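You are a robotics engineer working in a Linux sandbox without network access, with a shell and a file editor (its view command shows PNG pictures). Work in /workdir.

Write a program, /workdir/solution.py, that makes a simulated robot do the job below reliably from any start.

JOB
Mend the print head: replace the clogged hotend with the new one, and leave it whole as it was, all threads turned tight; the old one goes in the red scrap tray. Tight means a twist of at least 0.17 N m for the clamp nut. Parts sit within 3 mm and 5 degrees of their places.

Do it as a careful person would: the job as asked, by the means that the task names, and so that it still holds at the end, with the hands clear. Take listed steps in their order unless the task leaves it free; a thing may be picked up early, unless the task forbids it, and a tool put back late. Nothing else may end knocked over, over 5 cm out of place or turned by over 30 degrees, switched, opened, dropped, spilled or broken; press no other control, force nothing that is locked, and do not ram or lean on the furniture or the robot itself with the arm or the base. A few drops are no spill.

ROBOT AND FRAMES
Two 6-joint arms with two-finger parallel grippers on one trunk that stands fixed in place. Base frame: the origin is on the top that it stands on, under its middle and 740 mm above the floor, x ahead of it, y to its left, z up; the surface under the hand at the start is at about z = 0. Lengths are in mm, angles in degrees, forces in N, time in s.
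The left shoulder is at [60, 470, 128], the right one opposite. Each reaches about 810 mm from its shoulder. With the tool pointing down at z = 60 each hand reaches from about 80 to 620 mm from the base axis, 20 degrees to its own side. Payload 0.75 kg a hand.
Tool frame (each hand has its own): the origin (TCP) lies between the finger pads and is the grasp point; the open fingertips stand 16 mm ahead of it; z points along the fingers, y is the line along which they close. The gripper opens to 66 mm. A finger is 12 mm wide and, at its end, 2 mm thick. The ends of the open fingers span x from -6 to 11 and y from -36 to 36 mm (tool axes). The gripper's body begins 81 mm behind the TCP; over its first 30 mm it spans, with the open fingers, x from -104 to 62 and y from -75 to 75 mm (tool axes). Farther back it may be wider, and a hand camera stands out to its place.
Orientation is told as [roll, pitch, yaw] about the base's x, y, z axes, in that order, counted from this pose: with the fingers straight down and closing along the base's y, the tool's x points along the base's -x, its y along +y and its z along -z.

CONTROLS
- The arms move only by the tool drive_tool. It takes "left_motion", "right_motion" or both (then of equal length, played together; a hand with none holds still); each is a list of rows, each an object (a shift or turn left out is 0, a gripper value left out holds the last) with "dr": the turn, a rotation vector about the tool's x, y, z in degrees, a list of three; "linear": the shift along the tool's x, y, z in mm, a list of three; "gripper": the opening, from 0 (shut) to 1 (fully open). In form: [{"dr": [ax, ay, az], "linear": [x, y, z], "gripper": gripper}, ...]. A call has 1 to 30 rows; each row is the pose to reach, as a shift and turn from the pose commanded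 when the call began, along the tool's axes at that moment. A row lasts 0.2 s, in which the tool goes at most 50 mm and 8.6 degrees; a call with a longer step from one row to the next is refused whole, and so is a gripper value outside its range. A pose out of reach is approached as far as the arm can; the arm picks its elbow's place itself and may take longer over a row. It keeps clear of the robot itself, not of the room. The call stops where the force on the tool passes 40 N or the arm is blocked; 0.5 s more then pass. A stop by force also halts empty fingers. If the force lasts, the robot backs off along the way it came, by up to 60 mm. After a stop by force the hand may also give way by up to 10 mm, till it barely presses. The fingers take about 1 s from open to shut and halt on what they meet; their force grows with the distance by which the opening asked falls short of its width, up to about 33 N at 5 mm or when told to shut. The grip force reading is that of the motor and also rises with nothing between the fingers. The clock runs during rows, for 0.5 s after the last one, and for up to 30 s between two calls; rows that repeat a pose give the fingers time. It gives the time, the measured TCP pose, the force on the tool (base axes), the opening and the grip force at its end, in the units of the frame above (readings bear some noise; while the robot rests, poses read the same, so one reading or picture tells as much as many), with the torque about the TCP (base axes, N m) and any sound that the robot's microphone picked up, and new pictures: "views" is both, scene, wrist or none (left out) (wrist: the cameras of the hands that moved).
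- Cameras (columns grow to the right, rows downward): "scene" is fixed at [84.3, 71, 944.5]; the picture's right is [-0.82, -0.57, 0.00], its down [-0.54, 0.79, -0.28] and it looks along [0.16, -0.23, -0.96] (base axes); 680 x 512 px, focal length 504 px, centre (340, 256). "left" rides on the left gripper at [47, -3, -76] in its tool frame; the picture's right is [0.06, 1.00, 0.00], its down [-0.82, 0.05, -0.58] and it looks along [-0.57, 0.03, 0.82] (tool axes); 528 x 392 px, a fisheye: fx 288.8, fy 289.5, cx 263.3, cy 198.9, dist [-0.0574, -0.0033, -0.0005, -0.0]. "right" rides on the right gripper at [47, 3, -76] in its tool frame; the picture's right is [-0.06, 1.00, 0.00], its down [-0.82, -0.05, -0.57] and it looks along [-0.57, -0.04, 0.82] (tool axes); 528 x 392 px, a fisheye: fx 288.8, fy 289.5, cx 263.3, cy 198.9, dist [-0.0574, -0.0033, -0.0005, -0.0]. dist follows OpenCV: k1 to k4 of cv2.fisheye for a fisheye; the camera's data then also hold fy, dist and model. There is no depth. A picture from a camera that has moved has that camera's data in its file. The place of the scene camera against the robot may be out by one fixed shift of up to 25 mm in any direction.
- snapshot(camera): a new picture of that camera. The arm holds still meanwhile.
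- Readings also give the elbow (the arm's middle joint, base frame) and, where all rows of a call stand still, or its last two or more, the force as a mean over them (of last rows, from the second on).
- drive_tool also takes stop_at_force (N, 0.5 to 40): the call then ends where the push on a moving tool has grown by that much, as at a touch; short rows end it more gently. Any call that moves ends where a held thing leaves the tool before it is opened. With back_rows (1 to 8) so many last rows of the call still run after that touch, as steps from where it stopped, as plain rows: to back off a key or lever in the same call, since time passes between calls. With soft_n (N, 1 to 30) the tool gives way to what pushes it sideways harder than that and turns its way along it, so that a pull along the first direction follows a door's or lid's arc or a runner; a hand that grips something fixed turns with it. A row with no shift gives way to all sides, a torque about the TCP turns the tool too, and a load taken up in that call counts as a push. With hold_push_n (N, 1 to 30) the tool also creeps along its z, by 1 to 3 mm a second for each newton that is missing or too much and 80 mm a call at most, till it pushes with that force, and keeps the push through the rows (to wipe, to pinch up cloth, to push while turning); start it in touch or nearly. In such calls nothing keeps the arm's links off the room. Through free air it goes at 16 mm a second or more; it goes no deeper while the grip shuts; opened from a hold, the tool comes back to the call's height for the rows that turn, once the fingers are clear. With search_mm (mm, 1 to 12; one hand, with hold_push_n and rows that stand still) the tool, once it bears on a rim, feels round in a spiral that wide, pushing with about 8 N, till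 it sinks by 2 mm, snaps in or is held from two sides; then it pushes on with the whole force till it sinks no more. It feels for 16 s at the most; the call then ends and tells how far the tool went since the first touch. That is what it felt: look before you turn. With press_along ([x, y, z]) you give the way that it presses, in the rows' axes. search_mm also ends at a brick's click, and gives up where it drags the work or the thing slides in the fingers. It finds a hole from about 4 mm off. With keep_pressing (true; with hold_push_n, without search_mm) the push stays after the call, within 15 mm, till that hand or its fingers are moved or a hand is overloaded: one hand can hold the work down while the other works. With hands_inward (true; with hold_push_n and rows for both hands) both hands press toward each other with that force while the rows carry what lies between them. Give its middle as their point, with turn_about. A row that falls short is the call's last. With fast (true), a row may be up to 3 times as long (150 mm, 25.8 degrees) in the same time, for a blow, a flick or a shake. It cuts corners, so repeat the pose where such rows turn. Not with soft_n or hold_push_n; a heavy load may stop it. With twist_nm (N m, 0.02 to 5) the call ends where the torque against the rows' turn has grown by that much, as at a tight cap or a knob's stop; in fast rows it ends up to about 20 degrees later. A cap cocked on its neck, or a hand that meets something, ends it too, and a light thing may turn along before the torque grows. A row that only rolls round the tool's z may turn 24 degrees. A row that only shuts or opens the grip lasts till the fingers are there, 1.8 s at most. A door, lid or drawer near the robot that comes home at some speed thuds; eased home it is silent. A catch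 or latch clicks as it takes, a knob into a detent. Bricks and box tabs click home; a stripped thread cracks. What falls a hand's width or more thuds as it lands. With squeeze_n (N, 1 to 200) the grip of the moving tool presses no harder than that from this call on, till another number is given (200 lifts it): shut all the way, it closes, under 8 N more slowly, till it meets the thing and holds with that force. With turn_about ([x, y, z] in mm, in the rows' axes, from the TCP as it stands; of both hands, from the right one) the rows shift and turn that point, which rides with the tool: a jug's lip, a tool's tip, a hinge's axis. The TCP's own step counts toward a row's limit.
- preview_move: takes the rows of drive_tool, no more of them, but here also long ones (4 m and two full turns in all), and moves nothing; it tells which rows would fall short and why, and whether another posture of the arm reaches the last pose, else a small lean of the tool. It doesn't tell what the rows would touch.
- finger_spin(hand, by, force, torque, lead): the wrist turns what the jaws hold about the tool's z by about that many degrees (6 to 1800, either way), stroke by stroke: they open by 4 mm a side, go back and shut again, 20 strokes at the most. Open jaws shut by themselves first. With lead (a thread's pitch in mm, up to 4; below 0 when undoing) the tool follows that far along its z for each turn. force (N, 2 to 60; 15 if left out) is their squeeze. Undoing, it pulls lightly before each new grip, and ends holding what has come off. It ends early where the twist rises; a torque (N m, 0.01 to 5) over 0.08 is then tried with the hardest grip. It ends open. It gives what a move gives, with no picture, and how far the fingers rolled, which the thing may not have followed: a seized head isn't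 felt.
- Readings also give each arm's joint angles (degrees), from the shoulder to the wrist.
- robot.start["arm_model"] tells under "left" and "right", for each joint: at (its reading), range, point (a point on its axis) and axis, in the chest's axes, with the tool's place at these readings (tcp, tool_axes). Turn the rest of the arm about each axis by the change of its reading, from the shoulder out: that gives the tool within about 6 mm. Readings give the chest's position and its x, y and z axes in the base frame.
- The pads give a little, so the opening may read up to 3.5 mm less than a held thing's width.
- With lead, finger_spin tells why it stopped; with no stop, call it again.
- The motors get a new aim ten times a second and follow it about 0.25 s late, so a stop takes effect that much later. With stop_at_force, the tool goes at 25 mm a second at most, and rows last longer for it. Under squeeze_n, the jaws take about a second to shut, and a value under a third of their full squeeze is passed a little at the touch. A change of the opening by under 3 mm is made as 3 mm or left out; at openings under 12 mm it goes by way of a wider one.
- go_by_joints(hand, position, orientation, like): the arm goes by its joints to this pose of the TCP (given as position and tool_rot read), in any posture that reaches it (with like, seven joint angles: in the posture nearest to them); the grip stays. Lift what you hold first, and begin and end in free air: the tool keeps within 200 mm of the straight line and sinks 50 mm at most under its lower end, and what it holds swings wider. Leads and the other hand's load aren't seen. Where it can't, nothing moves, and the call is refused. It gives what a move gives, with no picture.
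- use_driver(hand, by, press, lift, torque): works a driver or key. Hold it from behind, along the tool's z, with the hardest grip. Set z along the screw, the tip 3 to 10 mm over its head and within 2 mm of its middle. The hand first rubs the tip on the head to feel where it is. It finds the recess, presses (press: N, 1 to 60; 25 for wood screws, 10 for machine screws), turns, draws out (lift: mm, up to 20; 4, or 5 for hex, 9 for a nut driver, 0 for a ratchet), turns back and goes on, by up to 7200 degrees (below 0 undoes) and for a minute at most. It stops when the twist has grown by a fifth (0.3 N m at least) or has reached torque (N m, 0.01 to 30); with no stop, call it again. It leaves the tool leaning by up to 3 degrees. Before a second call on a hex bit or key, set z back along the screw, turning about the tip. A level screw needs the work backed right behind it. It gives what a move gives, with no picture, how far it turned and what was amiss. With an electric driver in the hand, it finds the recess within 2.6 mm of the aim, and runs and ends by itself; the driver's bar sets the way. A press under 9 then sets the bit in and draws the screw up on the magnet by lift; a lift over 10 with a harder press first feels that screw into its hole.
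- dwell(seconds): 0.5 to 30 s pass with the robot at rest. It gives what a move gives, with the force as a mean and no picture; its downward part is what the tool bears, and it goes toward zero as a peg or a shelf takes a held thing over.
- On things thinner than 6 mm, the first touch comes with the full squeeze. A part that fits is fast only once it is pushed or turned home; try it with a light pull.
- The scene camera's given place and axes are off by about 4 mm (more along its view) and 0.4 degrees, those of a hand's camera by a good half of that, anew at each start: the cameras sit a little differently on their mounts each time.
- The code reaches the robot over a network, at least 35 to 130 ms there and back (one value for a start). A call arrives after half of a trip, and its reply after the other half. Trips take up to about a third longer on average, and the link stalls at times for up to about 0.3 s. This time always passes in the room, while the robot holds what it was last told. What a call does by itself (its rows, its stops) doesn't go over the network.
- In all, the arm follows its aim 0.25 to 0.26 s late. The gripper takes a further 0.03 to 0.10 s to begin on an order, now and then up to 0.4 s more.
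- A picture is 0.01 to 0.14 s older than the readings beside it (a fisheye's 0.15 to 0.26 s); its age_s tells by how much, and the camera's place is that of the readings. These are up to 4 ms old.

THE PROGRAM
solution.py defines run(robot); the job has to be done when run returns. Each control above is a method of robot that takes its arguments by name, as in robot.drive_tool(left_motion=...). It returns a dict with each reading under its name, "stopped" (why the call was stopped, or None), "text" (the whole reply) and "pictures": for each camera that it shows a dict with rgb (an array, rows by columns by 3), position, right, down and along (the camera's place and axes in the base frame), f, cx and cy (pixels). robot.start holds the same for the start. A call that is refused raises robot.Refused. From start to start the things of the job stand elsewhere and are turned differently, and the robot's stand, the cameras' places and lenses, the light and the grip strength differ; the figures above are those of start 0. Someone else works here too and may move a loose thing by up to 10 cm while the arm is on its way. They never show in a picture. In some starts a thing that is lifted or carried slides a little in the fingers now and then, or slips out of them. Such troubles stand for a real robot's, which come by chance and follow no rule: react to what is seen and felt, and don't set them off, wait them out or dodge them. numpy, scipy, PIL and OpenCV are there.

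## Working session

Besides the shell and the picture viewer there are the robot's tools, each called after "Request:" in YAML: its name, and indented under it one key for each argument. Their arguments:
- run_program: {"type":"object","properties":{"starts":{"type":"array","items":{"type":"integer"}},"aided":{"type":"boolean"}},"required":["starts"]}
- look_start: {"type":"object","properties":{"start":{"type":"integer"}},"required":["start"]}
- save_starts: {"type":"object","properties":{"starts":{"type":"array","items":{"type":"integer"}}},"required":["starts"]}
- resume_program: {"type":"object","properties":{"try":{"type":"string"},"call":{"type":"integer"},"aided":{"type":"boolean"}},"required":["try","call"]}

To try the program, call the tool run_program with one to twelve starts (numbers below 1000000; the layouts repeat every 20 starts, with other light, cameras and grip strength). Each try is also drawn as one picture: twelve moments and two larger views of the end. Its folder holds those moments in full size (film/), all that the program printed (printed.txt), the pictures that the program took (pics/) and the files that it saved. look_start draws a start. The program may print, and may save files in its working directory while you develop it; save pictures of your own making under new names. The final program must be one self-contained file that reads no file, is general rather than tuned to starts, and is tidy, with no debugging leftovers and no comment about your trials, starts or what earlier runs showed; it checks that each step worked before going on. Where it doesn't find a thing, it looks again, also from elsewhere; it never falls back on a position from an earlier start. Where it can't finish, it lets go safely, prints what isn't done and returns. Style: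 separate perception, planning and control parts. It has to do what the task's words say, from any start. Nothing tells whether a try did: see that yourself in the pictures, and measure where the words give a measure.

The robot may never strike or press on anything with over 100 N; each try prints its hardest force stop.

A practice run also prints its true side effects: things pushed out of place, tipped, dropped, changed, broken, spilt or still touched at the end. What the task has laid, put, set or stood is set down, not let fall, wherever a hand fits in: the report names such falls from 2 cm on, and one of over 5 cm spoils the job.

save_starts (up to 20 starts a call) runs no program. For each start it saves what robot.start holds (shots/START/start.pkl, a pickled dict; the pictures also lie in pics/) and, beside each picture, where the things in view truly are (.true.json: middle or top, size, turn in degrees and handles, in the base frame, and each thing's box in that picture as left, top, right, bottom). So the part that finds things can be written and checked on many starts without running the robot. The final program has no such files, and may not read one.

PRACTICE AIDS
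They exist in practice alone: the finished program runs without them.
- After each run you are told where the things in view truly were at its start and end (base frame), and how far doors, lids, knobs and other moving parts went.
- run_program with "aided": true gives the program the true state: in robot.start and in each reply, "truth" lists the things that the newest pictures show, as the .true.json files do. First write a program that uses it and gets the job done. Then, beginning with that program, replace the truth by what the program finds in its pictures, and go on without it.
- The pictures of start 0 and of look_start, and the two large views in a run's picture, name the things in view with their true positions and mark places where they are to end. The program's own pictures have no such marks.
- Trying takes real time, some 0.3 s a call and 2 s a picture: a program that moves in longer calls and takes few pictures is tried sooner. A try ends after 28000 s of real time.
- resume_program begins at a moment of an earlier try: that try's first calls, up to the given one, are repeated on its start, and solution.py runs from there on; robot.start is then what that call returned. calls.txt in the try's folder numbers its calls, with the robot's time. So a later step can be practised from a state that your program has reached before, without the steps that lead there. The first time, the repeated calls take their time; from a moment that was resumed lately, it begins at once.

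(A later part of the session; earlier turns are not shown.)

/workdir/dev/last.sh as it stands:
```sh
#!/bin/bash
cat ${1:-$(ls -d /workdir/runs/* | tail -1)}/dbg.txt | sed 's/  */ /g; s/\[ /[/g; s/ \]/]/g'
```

```bash
cd /workdir && dev/last.sh | sed 's/ doubt \[[^]]*\]//'; tail -1 $(ls -d runs/* | tail -1)/calls.txt
```

```text
grip 44 43.90 0.10
mount [46.86 4.34 -76.63 -26.9 -28.66 90.23] 0.62 [0.28 0.26 0.3 0.16 0.17 0.1]
grip 66 66.00 0.10
look 0.50 228.87 innov [-3.68 -8.07 -0.98 1.45 2.16 3.65] pos [-19.79 -3.09 101.32]
NOT settled [0.75 0.23 -0.31 0.16 0.08 0.01]
look 0.56 281.06 innov [0.58 -0.38 0.25 0.09 -0.02 -0.03] pos [-28.44 0.98 85.44]
settled 1 [-0.25 -0.23 -0.04 -0.21 0.08 -0.11]
look 0.58 301.48 innov [0.33 0.1 -0.13 -0.01 -0.01 0.] pos [-27.5 0.1 69.95]
settled 3 [0.08 -0.34 -0.44 -0.22 0.06 -0.06]
look 0.60 284.96 innov [0.24 -0.01 -0. -0.05 -0.04 -0.04] pos [-27.89 0.29 52.44]
pre t 28.30 pose [-27.89 0.29 52.44 0.21 -0.05 0.03] lag [0.19 -0.22 0.17 0.17 -0.05 -0.01] F [1.1 1.1 0.8] M [-0.04 0.02 -0.01] w 66.00
grip 48 55.50 33.40
gripped t 29.90 pose [-27.89 0.29 52.44 0.21 -0.05 0.03] lag [0.19 -0.22 0.17 0.17 -0.05 -0.01] F [0.4 1. 0.8] M [-0.01 0. 0.02] w 55.50
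look gripped 0.60 275.03 innov [-0.06 0.03 -0.01 0.06 -0.04 -0.] pos [-27.92 0.28 52.43]
lift54 t 31.20 pose [-28.71 -0.52 52.79 -0.18 -0.03 0.23] lag [0.1 -0.79 -0.4 0.09 0.29 0.19] F [0.5 1.3 -3.9] M [0.11 0.08 0.06] w 55.50
lift56 t 32.50 pose [-28.78 -0.74 54.85 -0.38 0.17 0.23] lag [-0.02 -0.91 -0.33 0.44 -0.03 0.36] F [-1. -1.2 -5.6] M [0.1 -0.01 0.1] w 55.50
lift58 t 33.70 pose [-28.47 -0.55 56.02 -0.48 0.27 0.22] lag [-0.02 -1.22 -0.15 0.26 -0.33 0.58] F [0.6 -1.1 -4.2] M [0.1 0.05 0.06] w 55.50
look lift 0.49 236.23 innov [1.4 -0.81 -0.85 -0.14 -1.6 0.05] pos [-27.78 -0.44 55.61]
lift60 t 35.00 pose [-27.9 0.08 55.94 -0.37 0.24 -0.21] lag [0.22 -1.76 0.5 -0.03 -0.49 0.42] F [2.5 3.9 -2.7] M [-0.06 0.16 0.02] w 55.50
lift63 t 36.30 pose [-27.81 0.81 63.46 0.32 -0.18 -0.34] lag [0.18 -1.59 -0.23 0.02 0.26 0.02] F [0.8 2.6 -5.1] M [0.12 0.1 -0.02] w 55.50
lift66 t 37.60 pose [-29.25 -1.92 64.15 -0.47 0.15 -0.43] lag [-0.05 -1.67 -0.53 0.45 0.12 -0.49] F [1.5 0.9 -5.5] M [0.06 0.08 -0.02] w 55.50
look lift 0.43 207.90 innov [-0.43 -0.23 0.56 -0.02 0.13 0.03] pos [-29.52 -1.77 64.41]
lift70 t 39.00 pose [-29.33 0.42 70.43 -0.06 0.3 0.07] lag [-0.11 -1.7 -0.33 0.17 -0.13 -0.39] F [1.8 1.6 -4.5] M [-0.05 0.11 0.01] w 55.50
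lift76 t 40.20 pose [-28.21 -0.13 75.96 -0.18 -0.1 0.26] lag [-0.19 -1.71 -0.36 0.08 -0.11 -0.22] F [1. 1.1 -4.8] M [0.03 0.12 0.02] w 55.50
lift84 t 41.40 pose [-28.14 -0.68 82.74 0.14 0.38 -0.17] lag [0.02 -1.67 -0.68 -0.04 0.18 -0.07] F [-0.3 0.9 -6.] M [0.1 0.05 0.02] w 55.50
lift92 t 42.70 pose [-26.81 -0.74 92.16 -0.08 0.08 -0.09] lag [0.31 -1.72 -0.56 -0.27 0. 0.04] F [-0.4 0.9 -5.1] M [0.07 0.09 0.] w 55.50
look lift 0.32 156.49 innov [-0.47 -0.28 0.38 0.02 0.13 0.06] pos [-27.06 -0.59 92.35]
settled 1 [0.24 -0.24 0.01 0.15 0.04 0.02]
look park 0.31 47.03 innov [-0.84 1.38 -0.5 -0.45 -0.03 0.08] pos [91.9 -110.93 53.66]
down50 t 48.60 pose [93.06 -108.41 52.03 0.34 -0.33 -0.1] lag [-0.02 0.4 0.02 0.09 -0.18 -0.35] F [-1. -0.5 1.8] M [-0.18 0.22 -0.01] w 55.50
down48 t 49.90 pose [93.05 -108.31 51.93 0.34 -0.33 -0.1] lag [-0.15 0.74 0.19 -0.3 -0.39 -0.58] F [-1. 0.4 5.4] M [-0.31 0.27 -0.1] w 55.50
down46 t 51.10 pose [93.15 -108.21 51.83 0.34 -0.33 -0.1] lag [-0.29 1.21 0.52 -0.3 -0.79 -0.81] F [-2. 0. 13.3] M [-0.61 0.31 -0.12] w 55.50
down45 t 52.30 pose [93.35 -108. 51.65 0.43 -0.43 -0.] lag [-0.42 1.79 0.85 -0.29 -1.15 -0.94] F [-4.8 -2.5 20.7] M [-0.74 0.31 -0.16] w 55.50
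grip 66 66.00 0.10
look parked 0.37 64.66 innov [-0.21 0.87 0.71 0.15 -0.16 0.22] pos [92.94 -113.11 85.93]
57 54.9 s snapshot
```

```bash
cd /workdir && ls -la . src dev runs view | head -120 && cat src/a_geometry.py src/b_shapes.py src/c_materials.py src/c_parts.py
```

```text
.:
total 72
drwxr-xr-x  9 agent agent  4096 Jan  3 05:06 .
drwxr-xr-x 22 root  root   4096 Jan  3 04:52 ..
drwxr-xr-x  2 agent agent  4096 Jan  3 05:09 dev
drwxr-xr-x  2 agent agent  4096 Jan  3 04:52 pics
drwxr-xr-x 13 agent agent  4096 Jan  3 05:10 runs
drwxr-xr-x 22 agent agent  4096 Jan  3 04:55 shots
-rw-r--r--  1 agent agent 33691 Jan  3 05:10 solution.py
drwxr-xr-x  2 agent agent  4096 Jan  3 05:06 src
drwxr-xr-x  3 agent agent  4096 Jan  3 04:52 start0
drwxr-xr-x  2 agent agent  4096 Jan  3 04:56 view

dev:
total 92
drwxr-xr-x 2 agent agent  4096 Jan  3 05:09 .
drwxr-xr-x 9 agent agent  4096 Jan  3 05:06 ..
-rw-r--r-- 1 agent agent  2021 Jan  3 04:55 base.py
-rw-r--r-- 1 agent agent  1077 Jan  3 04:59 cam0.py
-rw-r--r-- 1 agent agent  3034 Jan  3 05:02 ctl0.py
-rw-r--r-- 1 agent agent   507 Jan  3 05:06 debug.py
-rw-r--r-- 1 agent agent  3313 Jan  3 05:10 exp_common.py
-rw-r--r-- 1 agent agent   821 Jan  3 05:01 f1.py
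-rw-r--r-- 1 agent agent  1428 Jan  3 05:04 f2.py
-rw-r--r-- 1 agent agent  3046 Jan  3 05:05 f3.py
-rw-r--r-- 1 agent agent  3753 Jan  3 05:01 fitlib.py
-rwxr-xr-x 1 agent agent   105 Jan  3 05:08 last.sh
-rw-r--r-- 1 agent agent  1975 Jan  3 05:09 lib.py
-rwxr-xr-x 1 agent agent   177 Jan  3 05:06 mkexp.sh
-rw-r--r-- 1 agent agent  1920 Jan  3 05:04 model1.py
-rw-r--r-- 1 agent agent   460 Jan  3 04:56 mont.py
-rw-r--r-- 1 agent agent   770 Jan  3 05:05 mounts004.pkl
-rw-r--r-- 1 agent agent 22854 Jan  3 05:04 poses004.pkl

runs:
total 52
drwxr-xr-x 13 agent agent 4096 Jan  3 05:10 .
drwxr-xr-x  9 agent agent 4096 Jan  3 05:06 ..
drwxr-xr-x  4 agent agent 4096 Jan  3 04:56 002_start0
drwxr-xr-x  4 agent agent 4096 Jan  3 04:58 003_start0
drwxr-xr-x  4 agent agent 4096 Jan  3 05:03 004_start0
drwxr-xr-x  4 agent agent 4096 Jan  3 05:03 004_start2
drwxr-xr-x  4 agent agent 4096 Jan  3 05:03 004_start6
drwxr-xr-x  4 agent agent 4096 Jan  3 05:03 004_start7
drwxr-xr-x  4 agent agent 4096 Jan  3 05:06 005_start6
drwxr-xr-x  4 agent agent 4096 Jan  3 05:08 006_start6
drwxr-xr-x  4 agent agent 4096 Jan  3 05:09 007_start1
drwxr-xr-x  4 agent agent 4096 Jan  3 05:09 007_start6
drwxr-xr-x  4 agent agent 4096 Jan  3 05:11 008_start0

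src:
total 52
drwxr-xr-x 2 agent agent  4096 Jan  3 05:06 .
drwxr-xr-x 9 agent agent  4096 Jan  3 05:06 ..
-rw-r--r-- 1 agent agent  1839 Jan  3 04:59 a_geometry.py
-rw-r--r-- 1 agent agent  4250 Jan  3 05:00 b_shapes.py
-rw-r--r-- 1 agent agent   802 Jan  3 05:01 c_materials.py
-rw-r--r-- 1 agent agent  2305 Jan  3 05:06 c_parts.py
-rw-r--r-- 1 agent agent 10601 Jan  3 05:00 d_vision.py
-rw-r--r-- 1 agent agent  9191 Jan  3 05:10 f_control.py

view:
total 4888
drwxr-xr-x 2 agent agent    4096 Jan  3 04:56 .
drwxr-xr-x 9 agent agent    4096 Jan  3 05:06 ..
-rw-r--r-- 1 agent agent  201257 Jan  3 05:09 a.png
-rw-r--r-- 1 agent agent 1778099 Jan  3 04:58 b.png
-rw-r--r-- 1 agent agent 3006569 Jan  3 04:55 m.png
import numpy as np
import cv2
from scipy.ndimage import gaussian_filter1d
from scipy.optimize import least_squares
from scipy.spatial import ConvexHull
from scipy.spatial.transform import Rotation

# =============================================================================
# Geometry: poses are 4 x 4 matrices, lengths in mm, angles in degrees
# =============================================================================

FINGERS_DOWN = np.diag([-1.0, 1.0, -1.0, 1.0])


def shift(x=0.0, y=0.0, z=0.0):
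    pose = np.eye(4)
    pose[:3, 3] = x, y, z
    return pose


def turn(x=0.0, y=0.0, z=0.0):
    """The pose that turns by this rotation vector."""
    pose = np.eye(4)
    pose[:3, :3] = cv2.Rodrigues(np.radians([x, y, z]).astype(float))[0]
    return pose


def inverse(pose):
    back = np.eye(4)
    back[:3, :3] = pose[:3, :3].T
    back[:3, 3] = -pose[:3, :3].T @ pose[:3, 3]
    return back


def carry(pose, points):
    return np.asarray(points, float) @ pose[:3, :3].T + pose[:3, 3]


def turn_of(pose):
    return Rotation.from_matrix(pose[:3, :3]).as_rotvec(degrees=True)


def to_vector(pose):
    return np.r_[pose[:3, 3], turn_of(pose)]


def to_pose(vector):
    return shift(*vector[:3]) @ turn(*vector[3:])


def norm(vector):
    return np.linalg.norm(vector, axis=-1)


def unit(vector):
    vector = np.asarray(vector, float)
    return vector / np.maximum(norm(vector), 1e-12)[..., None]


def wrap(angle, period=360.0):
    return (angle + period / 2) % period - period / 2


def heading(vector):
    return np.degrees(np.arctan2(vector[1], vector[0]))


def angle_between(a, b):
    return np.degrees(np.arccos(np.clip(unit(a) @ unit(b), -1, 1)))


def gap(a, b):
    """Distance and angle between two poses."""
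    between = to_vector(inverse(a) @ b)
    return norm(between[:3]), norm(between[3:])


# =============================================================================
# Shapes: every thing is drawn as a few convex solids
# =============================================================================


class Solid:
    """A convex solid between two matching polygons."""

    def __init__(self, material, foot, top, smooth=False, outlined=True):
        foot, top = np.asarray(foot, float), np.asarray(top, float)
        self.material, self.outlined = material, outlined
        self.corners = np.vstack([foot, top])
        self.middle = self.corners.mean(0)
        self.radius = norm(self.corners - self.middle).max()
        foot_next, top_next = np.roll(foot, -1, 0), np.roll(top, -1, 0)
        normals = unit(np.vstack([np.cross(top_next - foot, top - foot_next),
                                  np.cross(foot, foot_next).sum(0), np.cross(top, top_next).sum(0)]))
        anchors = np.vstack([(foot + foot_next + top + top_next) / 4, foot.mean(0), top.mean(0)])
        self.normals = normals * np.sign(((anchors - self.middle) * normals).sum(1))[:, None]
        self.offsets = (self.normals * anchors).sum(1)
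        n = len(foot)
        side = np.arange(n)
        self.starts = np.vstack([foot, top, foot])
        self.ends = np.vstack([foot_next, top_next, top])
        self.faces = np.c_[np.r_[side, side, side], np.r_[[n] * n, [n + 1] * n, np.roll(side, 1)]]
        self.sharp = np.r_[[True] * (2 * n), [not smooth] * n]

    def hit(self, origin, rays):
        """How far each ray goes till it enters the solid, and by which face."""
        rate = rays @ self.normals.T
        rate[np.abs(rate) < 1e-9] = 1e-9
        reach = (self.offsets - self.normals @ origin) / rate
        entries = np.where(rate < 0, reach, -np.inf)
        entry = entries.max(1)
        leave = np.where(rate > 0, reach, np.inf).min(1)
        return np.where((entry < leave) & (entry > 0), entry, np.inf), entries.argmax(1)


def slab(material, outline, z, **style):
    return Solid(material, *[[(x, y, level) for x, y in outline] for level in z], **style)


def box(material, x, y, z, cut=0.0, **style):
    """A box; its upright edges may be cut off."""
    (x0, x1), (y0, y1) = x, y
    if not cut:
        return slab(material, [(x0, y0), (x1, y0), (x1, y1), (x0, y1)], z, **style)
    return slab(material, [(x0, y0 + cut), (x0 + cut, y0), (x1 - cut, y0), (x1, y0 + cut),
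                           (x1, y1 - cut), (x1 - cut, y1), (x0 + cut, y1), (x0, y1 - cut)], z, **style)


def circle(radius, sides=32):
    angles = np.arange(sides) * 2 * np.pi / sides
    return radius * np.c_[np.cos(angles), np.sin(angles)]


def post(material, middle, radius, z, **style):
    """An upright cylinder, or with two radii a cone."""
    ends = [[(x, y, level) for x, y in circle(r) + middle] for r, level in zip(np.broadcast_to(radius, 2), z)]
    return Solid(material, *ends, smooth=True, **style)


def rod(material, radius, x, **style):
    """A cylinder or cone along x."""
    ends = [[(place, y, z) for y, z in circle(r)] for r, place in zip(np.broadcast_to(radius, 2), x)]
    return Solid(material, *ends, smooth=True, **style)


class Shape:
    """Solids, with points sampled along their edges."""

    def __init__(self, solids, spacing=1.5):
        self.solids = solids
        self.corners = np.vstack([solid.corners for solid in solids])
        columns = []
        for index, solid in enumerate(solids):
            if not solid.outlined:
                continue
            spans = solid.ends - solid.starts
            counts = np.clip(np.round(norm(spans) / spacing), 1, 90).astype(int)
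            edge = np.repeat(np.arange(len(counts)), counts)
            part = np.concatenate([(np.arange(count) + 0.5) / count for count in counts])
            weight = np.minimum(norm(spans) / counts / spacing, 1.0)
            columns.append((solid.starts[edge] + part[:, None] * spans[edge], unit(spans)[edge],
                            solid.normals[solid.faces[edge]], solid.sharp[edge], weight[edge],
                            np.full(len(edge), index), edge, part))
        (self.points, self.tangents, self.sides, self.sharp, self.weights, self.owner, self.edge, self.part) = map(np.concatenate, zip(*columns))


# Each material: its colour, the spread of its tint, and the least and most of its brightest channel.
MATERIALS = {
    "anything": (100, 100, 100, 1.50, 1, 400),
    "wood": (150, 120, 78, 0.13, 25, 300),
    "mat": (50, 95, 68, 0.18, 8, 200),
    "label": (205, 196, 168, 0.08, 60, 300),
    "grey": (98, 100, 103, 0.13, 10, 220),
    "steel": (110, 110, 106, 0.16, 10, 300),
    "white": (185, 183, 175, 0.08, 70, 300),
    "black": (30, 29, 27, 0.18, 1, 70),
    "finger": (22, 21, 19, 0.20, 1, 40),
    "teal": (32, 88, 92, 0.22, 8, 220),
    "yellow": (150, 120, 28, 0.26, 18, 300),
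    "orange": (140, 62, 20, 0.24, 15, 300),
    "red": (130, 30, 25, 0.24, 15, 300),
    "brass": (110, 80, 25, 0.30, 8, 300),
    "blue": (25, 60, 135, 0.24, 12, 300),
    "burnt": (40, 33, 30, 0.20, 1, 100),
}

# The work frame has its origin on the table under the middle of the clamp and its x along the hotend,
# toward the motor. The loose parts have their origins in the middle of their undersides, the hotends
# in the middle of their heat sinks.
BOARD_TOP = 9.3
BOARD_X, BOARD_Y = (-79.8, 140.0), (-300.0, 300.0)

KIT = Shape([
    box("wood", BOARD_X, BOARD_Y, (0, BOARD_TOP)),
    box("label", (-76, -62), (-50, 50), (8, BOARD_TOP + 0.2)),
    box("grey", (-59, 70.5), (-40.4, 40.4), (BOARD_TOP, 15.1)),
    box("black", (-52.7, 64.7), (-34.7, 34.7), (9, 15.12), outlined=False),
    box("teal", (-52, 63), (-34, 34), (9, 15.4)),
    box("steel", (20, 62), (-21, 21), (15.3, 39.2), cut=3.9),
    box("teal", (11, 20), (-12, 12), (15.3, 39.3)),
    *[post("teal", (0, y), 7, (15.3, 31)) for y in (-18, 18)],
])
SHROUD = Shape([
    box("yellow", (-16, 16), (-28, 28), (30.7, 32.7)),
    box("yellow", (-16, 16), (26, 28), (0, 30.7)),
    box("yellow", (-16, 16), (-28, -26), (0, 30.7)),
    box("black", (-15, 15), (-15, 15), (32.7, 42.7), cut=1.2),
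    post("white", (0, 0), 5.85, (35, 42.72)),
], spacing=1.0)
NUT = Shape([post("red", (0, 0), 11.57, (0, 14)), post("brass", (0, 0), 4.8, (1, 14.02))], spacing=1.0)
CLAMP = Shape([
    box("orange", (-2.55, 2.55), (-12, 12), (5, 14)),
    *[post("orange", (0, y), 7, (0, 14)) for y in (-18, 18)],
    *[post("black", (0, y), 3.3, (9, 14.02)) for y in (-18, 18)],
], spacing=1.0)
OLD = Shape([rod("burnt", 10, (-32, 32))])
SEATS = {"shroud": shift(-31, 0, 15.3), "nut": shift(0, -18, 45), "clamp": shift(0, 0, 31), "old": shift(-25, 0, 31)}
SHAPES = {"shroud": SHROUD, "nut": NUT, "clamp": CLAMP, "old": OLD}


def fingers(opening):
    """Both fingers, in the tool's frame."""
    solids = []
    for side in (-1, 1):
        def section(x, y, z):
            return [(x[i], side * (opening / 2 + y[j]), z) for i, j in ((0, 0), (1, 0), (1, 1), (0, 1))]
        solids += [Solid("finger", section((-1.16, 8.55), (-0.08, 2.28), 16), section((-21.35, 19.94), (5.61, 26.7), -40)),
                   Solid("finger", section((-21, 23), (5, 29), -37), section((-30, 32), (6, 29), -50), outlined=False),
                   Solid("finger", section((-30, 32), (6, 29), -50), section((-30, 27), (6, 29), -75), outlined=False)]
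    return Shape(solids, spacing=1.0)
```

```bash
cd /workdir && cat src/d_vision.py src/f_control.py
```

```text
# =============================================================================
# Perception: pictures, colours, and fitting shapes to edges
# =============================================================================

MATERIAL_NAMES = list(MATERIALS)
MATERIAL_TABLE = np.array(list(MATERIALS.values()), float)
ANYTHING = MATERIAL_NAMES.index("anything")


def tint_of(rgb):
    """Red against green, blue against green, and brightness, all as logarithms."""
    logs = np.log(np.maximum(rgb, 0) + 10.0)
    return np.stack([logs[..., 0] - logs[..., 1], logs[..., 2] - logs[..., 1], logs.max(-1)], -1)


def likeness(rgb, material):
    """How well colours go with materials (0 to 1), whatever shade lies on them."""
    table = MATERIAL_TABLE[material]
    colour, spread, darkest, brightest = table[..., :3], table[..., 3], table[..., 4], table[..., 5]
    level = np.maximum(rgb.max(-1), 1.0)
    expected = colour * (np.clip(level, darkest, brightest) / colour.max(-1))[..., None]
    miss = tint_of(rgb) - tint_of(expected)
    off = (miss[..., 0] ** 2 + miss[..., 1] ** 2) / spread ** 2 + (miss[..., 2] / 0.35) ** 2
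    return 1 / (1 + off / 3) ** 2


class View:
    """One picture, with its lens and the pose of its camera."""

    def __init__(self, picture, balance=(1.0, 1.0, 1.0)):
        self.rgb = picture["rgb"].astype(np.float32) * np.float32(balance)
        self.focal = np.array([picture["f"], picture.get("fy", picture["f"])])
        self.centre = np.array([picture["cx"], picture["cy"]])
        self.dist = picture.get("dist") if picture.get("model") == "fisheye" else None
        self.told = shift(*picture["position"])
        axes = np.c_[picture["right"], picture["down"], picture["along"]]
        self.told[:3, :3] = Rotation.from_matrix(axes).as_matrix()
        self.pose = self.told.copy()
        self.clear = np.ones(self.rgb.shape[:2], bool)

    def _stretch(self, angle):
        return 1 + sum(k * angle ** (2 * i + 2) for i, k in enumerate(self.dist))

    def project(self, local):
        """Pixels of points given in the camera's frame."""
        if self.dist is None:
            return local[..., :2] / np.maximum(local[..., 2:], 1e-6) * self.focal + self.centre
        radius = np.maximum(norm(local[..., :2]), 1e-9)
        angle = np.arctan2(radius, local[..., 2])
        return local[..., :2] * (angle * self._stretch(angle) / radius)[..., None] * self.focal + self.centre

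    def rays(self, pixels):
        """Unit rays of pixels, in the camera's frame."""
        flat = (np.asarray(pixels, float) - self.centre) / self.focal
        if self.dist is None:
            return unit(np.concatenate([flat, np.ones_like(flat[..., :1])], -1))
        radius = angle = np.maximum(norm(flat), 1e-9)
        for _ in range(7):
            angle = radius / self._stretch(angle)
        return np.concatenate([flat * (np.sin(angle) / radius)[..., None], np.cos(angle)[..., None]], -1)

    def pixels(self, points):
        return self.project(carry(inverse(self.pose), points))

    def at_height(self, pixels, z):
        """Where the rays of pixels meet the level z."""
        rays = self.rays(pixels) @ self.pose[:3, :3].T
        return self.pose[:3, 3] + rays * (z - self.pose[2, 3]) / np.minimum(rays[..., 2:], -1e-3)

    def shows(self, pixels, margin=4):
        rows, columns = self.clear.shape
        u, v = pixels[..., 0], pixels[..., 1]
        inside = (u > margin) & (u < columns - 1 - margin) & (v > margin) & (v < rows - 1 - margin)
        if self.dist is not None:
            inside &= norm((pixels - self.centre) / self.focal) < 0.92
        return inside & self.clear[np.clip(v, 0, rows - 1).astype(int), np.clip(u, 0, columns - 1).astype(int)]

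    def colours(self, pixels):
        grid = pixels.reshape(len(pixels), -1, 2).astype(np.float32)
        found = cv2.remap(self.rgb, grid, None, cv2.INTER_LINEAR, borderMode=cv2.BORDER_REPLICATE)
        return found.reshape(pixels.shape[:-1] + (3,))

    def cast(self, pixels, things):
        """Distance, material and face number of what each pixel should show of things, as (shape, pose)."""
        rays = self.rays(pixels)
        distance = np.full(len(rays), np.inf)
        material, face = np.full(len(rays), ANYTHING), np.full(len(rays), -1)
        first_face = 0
        for shape, pose in things:
            camera = inverse(pose) @ self.pose
            origin, local = camera[:3, 3], rays @ camera[:3, :3].T
            for solid in shape.solids:
                toward = solid.middle - origin
                near = np.flatnonzero(toward @ toward - (local @ toward) ** 2 < solid.radius ** 2)
                if len(near):
                    reach, entered = solid.hit(origin, local[near])
                    nearer = reach < distance[near]
                    near = near[nearer]
                    distance[near], face[near] = reach[nearer], first_face + entered[nearer]
                    material[near] = MATERIAL_NAMES.index(solid.material)
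                first_face += len(solid.normals)
        return distance, material, face


class Edges:
    """A shape's visible edge points in one view, each with the picture's edges that it may belong to."""

    STEP = 0.5

    def __init__(self, view, shape, pose, others, reach):
        self.view = view
        local = inverse(view.pose) @ pose
        facing = np.einsum("nij,nj->ni", shape.sides, inverse(local)[:3, 3] - shape.points) > 0
        index = np.flatnonzero((facing[:, 0] != facing[:, 1]) | (shape.sharp & facing[:, 0]))
        points = carry(local, shape.points[index])
        pixels = view.project(points)
        keep = view.shows(pixels) & (points[:, 2] > 5)
        index, points, pixels = index[keep], points[keep], pixels[keep]
        things = [(shape, pose)] + list(others)
        keep = view.cast(pixels, things)[0] > norm(points) - 0.6
        index, points, pixels = index[keep], points[keep], pixels[keep]
        along = view.project(points + 0.1 * shape.tangents[index] @ local[:3, :3].T) - pixels
        self.index, self.points, self.pixels = index, shape.points[index], pixels
        self.across = unit(along) @ np.array([[0.0, 1.0], [-1.0, 0.0]])
        if not len(index):
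            self.weights, self.places, self.merits = np.zeros(0), np.zeros((0, 1)), np.zeros((0, 1))
            return
        beside = pixels + np.array([-2.2, -0.5, 0.5, 2.2])[:, None, None] * self.across
        distance, material, _ = (part.reshape(4, -1) for part in view.cast(beside.reshape(-1, 2), things))
        self.material = material
        plain = (material[0] == material[1]) & (material[2] == material[3])
        crease = material[1] == material[2]
        foreshortening = np.minimum(norm(along) * 5, 1.0)
        self.weights = shape.weights[index] * foreshortening * np.where(plain, 1.0, 0.25) * np.where(crease, 0.3, 1.0)
        self._search(unit(along), material[1], material[2], reach)

    def _search(self, along, before, after, reach):
        """Find the steps in colour across each edge point and rate them."""
        steps = np.arange(-reach - 3, reach + 3.01, self.STEP)
        lines = (self.pixels[:, None, None] + steps[:, None, None] * self.across[:, None, None]
                 + np.array([-1.5, -0.5, 0.5, 1.5])[:, None] * along[:, None, None])
        profile = self.view.colours(lines).mean(2)
        smooth = gaussian_filter1d(profile, 1.0, axis=1)
        slope = norm(gaussian_filter1d(profile, 1.2, axis=1, order=1))
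        left, middle, right = slope[:, 3:-5], slope[:, 4:-4], slope[:, 5:-3]
        peak = (middle > left) & (middle >= right)
        places = steps[4:-4] + self.STEP * np.clip((right - left) / (4 * middle - 2 * left - 2 * right + 1e-6), -1, 1)
        contrast = middle / np.sqrt(smooth[:, 4:-4].mean(-1) + 25)
        match = likeness(smooth[:, :-8], before[:, None]) * likeness(smooth[:, 8:], after[:, None])
        merits = peak * contrast ** 2 / (contrast ** 2 + 0.3 ** 2) * (0.03 + 0.97 * np.sqrt(match))
        merits *= self.view.shows(lines[:, 4:-4, 1], 1)
        best = np.argsort(-merits, 1)[:, :5]
        self.places, self.merits = np.take_along_axis(places, best, 1), np.take_along_axis(merits, best, 1)

    def moved(self, pose):
        """How far each point lies across its edge from where it was sampled, with the shape at this pose."""
        return ((self.view.pixels(carry(pose, self.points)) - self.pixels) * self.across).sum(1)

    def pulls(self, moved, blur):
        """Each point's distance to its likeliest edge, and how much that counts."""
        misses = self.places - moved[:, None]
        votes = self.merits / (1 + (misses / blur) ** 2) ** 2
        best = np.arange(len(votes)), votes.argmax(1)
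        return misses[best], votes[best] * self.weights


class Fit:
    """The pose at which a shape's edges lie best on those of the views.

    slack is how far the pose may be from the guess, along and about the axes of the pivot.
    score is the share of the expected edges that were found, support their number, and
    doubt the standard deviation that is left along and about the pivot's axes.
    """

    def __init__(self, views, shape, guess, slack, others=(), reaches=(10, 4), pivot=None, start=None):
        pivot = guess if pivot is None else pivot
        mount = inverse(pivot) @ guess
        prior = np.diag(1 / np.square(np.asarray(slack, float)))
        state = np.zeros(6) if start is None else to_vector(inverse(pivot) @ start @ inverse(mount))

        def posed(vector):
            return pivot @ to_pose(vector) @ mount

        def moved(vector):
            return [edges.moved(posed(vector)) for edges in self.edges]

        for reach in reaches:
            self.edges = [Edges(view, shape, posed(state), others, reach) for view in views]
            rates = np.stack([np.concatenate(moved(state + 0.01 * axis)) for axis in np.eye(6)], 1) / 0.01
            for blur in np.geomspace(reach, 1.5, 8):
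                pulls = [edges.pulls(offsets, blur) for edges, offsets in zip(self.edges, moved(state))]
                misses, votes = map(np.concatenate, zip(*pulls))
                weighted = rates.T * votes / blur ** 2
                sureness = weighted @ rates + prior
                state = state + np.linalg.solve(sureness, weighted @ misses - prior @ state)
        self.pose, self.state, self.misses, self.votes = posed(state), state, misses, votes
        self.support = votes.sum()
        self.score = self.support / (sum(edges.weights.sum() for edges in self.edges) + 3)
        self.doubt = np.sqrt(np.diag(np.linalg.inv(sureness)))


# =============================================================================
# Control: one soft arm
# =============================================================================

JOINTS = [0, 1, 3, 4, 5, 6]
PLAY = np.array([0.1, 0.55, 0.3, 0.2, 0.2, 0.05])


def difference(a, b):
    """The shift and turn, in base axes, that lead from pose b to pose a."""
    return np.r_[a[:3, 3] - b[:3, 3], turn_of(a @ inverse(b))]


class Chain:
    """The arm's kinematics."""

    def __init__(self, start, side):
        model = start["arm_model"][side]
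        chest = shift(*start["chest position"])
        chest[:3, :3] = np.array(start["chest axes"]).T
        self.zero = np.array(model["at"])[JOINTS]
        self.limits = np.array(model["range"])[JOINTS]
        self.points = carry(chest, model["point"])[JOINTS]
        self.axes = unit(np.array(model["axis"])[JOINTS] @ chest[:3, :3].T)
        tool = shift(*model["tcp"])
        tool[:3, :3] = Rotation.from_matrix(np.array(model["tool_axes"]).T).as_matrix()
        self.tool = chest @ tool

    def solve(self, joints):
        """The tool's pose, its rates per degree of each joint, and a point on each joint."""
        link, points, axes = np.eye(4), [], []
        for point, axis, angle in zip(self.points, self.axes, joints - self.zero):
            points.append(carry(link, point))
            axes.append(link[:3, :3] @ axis)
            link = link @ shift(*point) @ turn(*(axis * angle)) @ shift(*-point)
        tool, points, axes = link @ self.tool, np.array(points), np.array(axes)
        return tool, np.vstack([np.radians(np.cross(axes, tool[:3, 3] - points)).T, axes.T]), points

    def pose(self, joints):
        return self.solve(joints)[0]

    def joints(self, pose, near):
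        """The joint angles for a pose, nearest to the given ones; None where there are none."""
        for _ in range(25):
            tool, rates, _ = self.solve(near)
            miss = difference(pose, tool)
            if np.abs(miss).max() < 1e-3:
                return near
            step = np.linalg.solve(rates.T @ rates + 1e-4 * np.eye(6), rates.T @ miss)
            near = near + step * min(1.0, 25 / np.abs(step).max())
        return None


class Arm:
    """Moves one hand to true poses in the work frame.

    The readings are off by a fixed angle in each joint; pictures of the kit tell these (see correct).
    Each joint trails its command by its friction and sag; coming to a pose always from the same
    side makes that lag repeat, so that it can be measured and added to the command (see arrive).
    """

    def __init__(self, robot, side):
        self.robot, self.side = robot, side
        self.chain = Chain(robot.start, side)
        self._read(robot.start)
        self.command = self.joints.copy()
        self.lag = np.zeros(6)
        self.work = np.eye(4)
        self.errors = np.zeros(9)
        self.error_spread = np.diag(np.square([1.5, 1, 1, 2, 2, 2, 20, 20, 2]))
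        self.corrected_at = self.joints

    def _read(self, reply):
        self.reply = reply
        self.reading = shift(*reply[self.side + "_position"])
        self.reading[:3, :3] = Rotation.from_euler("xyz", reply[self.side + "_tool_rot"], degrees=True).as_matrix()
        self.reading = self.reading @ FINGERS_DOWN
        coarse = np.array(reply[self.side + "_joint angles"])[JOINTS]
        fine = self.chain.joints(self.reading, coarse)
        self.joints = coarse if fine is None else fine
        self.opening = reply[self.side + "_gripper_width"]
        self.force = np.array(reply[self.side + "_contact_force"])
        self.torque = np.array(reply[self.side + "_wrist_torque"])

    @property
    def frame(self):
        """The work frame in the base frame."""
        return shift(*self.errors[6:8]) @ self.work @ turn(z=self.errors[8])

    def pose_at(self, joints):
        return inverse(self.frame) @ self.chain.pose(joints + self.errors[:6])

    @property
    def pose(self):
        return self.pose_at(self.joints)

    def correct(self, seen, doubt):
        """Take in a true pose of the tool, seen with this standard deviation (a Kalman step)."""
        travel = np.abs(self.joints - self.corrected_at) @ [1, 1, 1, 0.5, 0.5, 0.1]
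        self.corrected_at = self.joints
        spread = self.error_spread + np.diag([1, 1, 1, 2, 2, 2, 0, 0, 0]) * (3e-4 + 3e-4 * travel)
        before = self.errors
        for _ in range(3):
            tool, rates, _ = self.chain.solve(self.joints + self.errors[:6])
            lever = np.radians(np.cross([0, 0, 1], tool[:3, 3] - self.frame[:3, 3]))
            rates = np.c_[rates, -np.eye(6)[:, :2], -np.r_[lever, 0, 0, 1]]
            gain = spread @ rates.T @ np.linalg.inv(rates @ spread @ rates.T + np.diag(np.square(doubt)))
            self.errors = before + gain @ (difference(self.frame @ seen, tool) + rates @ (self.errors - before))
        self.error_spread = spread - gain @ rates @ spread

    def joints_for(self, pose, near=None):
        """The joint readings at which the tool truly has this pose; None where it is out of easy reach."""
        if near is None:
            near = np.array([55.0, 15.0, 90.0, 0.0, 75.0, 0.0])
            flat = self.chain.pose(near)
            near[5] = difference(self.frame @ pose, flat)[5] * np.sign(self.chain.axes[5, 2])
        joints = self.chain.joints(self.frame @ pose, near + self.errors[:6])
        if joints is None:
            return None
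        joints = joints - self.errors[:6]
        joints[5] = wrap(joints[5])
        margin = np.array([6, 6, 22, 6, 6, 6])
        inside = (joints > self.chain.limits[:, 0] + margin) & (joints < self.chain.limits[:, 1] - margin)
        return joints if inside.all() else None

    def drive(self, commands, opening=None, **options):
        """Play joint commands as rows; tell whether all of them ran."""
        for first in range(0, len(commands), 30):
            batch = commands[first:first + 30]
            origin = inverse(self.chain.pose(self.command))
            steps = [to_vector(origin @ self.chain.pose(command)).tolist() for command in batch]
            rows = [{"linear": step[:3], "dr": step[3:]} for step in steps]
            if opening is not None:
                rows[0]["gripper"] = float(np.clip(opening / 66, 0, 1))
            before = self.joints
            self._read(self.robot.drive_tool(**{self.side + "_motion": rows}, **options))
            trace("drive", side=self.side, cmd=batch[-1], q=self.joints, pose=self.pose, reply=self.reply)  #DEV
            if self.reply["stopped"]:
                dbg("STOPPED", self.reply["stopped"])  #DEV
                self.command = self.joints.copy()
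                return False
            self._learn_lag(batch, before)
        return True

    def _learn_lag(self, commands, before):
        """Follow the middle of each joint's play from what the last commands did."""
        strain = np.clip(self.command - before - self.lag, -PLAY, PLAY)
        for command in commands:
            strain, self.command = np.clip(strain + command - self.command, -PLAY, PLAY), command
        lead, moved = self.command - self.joints, self.joints - before
        if len(commands) == 1:
            strain = np.sign(moved) * PLAY
        self.lag = self.lag + np.where(np.abs(moved) > 0.12, 0.5 * (lead - strain - self.lag), 0)
        self.lag = np.clip(self.lag, lead - 1.1 * PLAY, lead + 1.1 * PLAY)

    def command_for(self, joints, coming_from):
        return joints + self.lag + PLAY * np.clip((joints - coming_from) / 0.03, -1, 1)

    def settle(self, pose, across=0.4, height=0.6, angle=0.8, tries=14, point=(0, 0, 12)):
        """Nudge the joints till this point of the tool is where the pose has it."""
        for n in range(tries):
            miss = difference(pose @ shift(*point), self.pose @ shift(*point))
            if norm(miss[:2]) < across and abs(miss[2]) < height and norm(miss[3:]) < angle:
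                dbg("settled", n, miss)  #DEV
                return True
            change = self.joints_for(pose, self.joints) - self.joints
            if norm(miss[3:]) < angle and np.abs(change[2:4]).max() < angle / 2:
                rates = np.stack([difference(self.pose_at(self.joints + 0.1 * axis) @ shift(*point), self.pose @ shift(*point))[:3] / 0.1
                                  for axis in np.eye(6)[[0, 1, 4]]], 1)
                fine = np.linalg.solve(rates, miss[:3])
                change = np.zeros(6)
                change[[0, 1, 4]] = np.where(np.abs(fine) * norm(rates.T) > 0.6 * np.array([across, height, across]), fine, 0)
            else:
                change[np.abs(change) < [0.05, 0.08, 0.15, 0.15, 0.15, 0.2]] = 0
            self.drive([self.command_for(self.joints + 0.8 * change, self.joints)])
        dbg("NOT settled", miss)  #DEV
        return False

    def ramp(self, start, end, speed=40.0):
        """Joint commands from start to end, at most speed mm a row."""
        distance, angle = gap(self.chain.pose(start), self.chain.pose(end))
        count = int(max(distance / speed, angle / 7.5, np.abs(end - start).max() / 7.5)) + 1
        return list(np.linspace(start, end, count + 1)[1:])
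```

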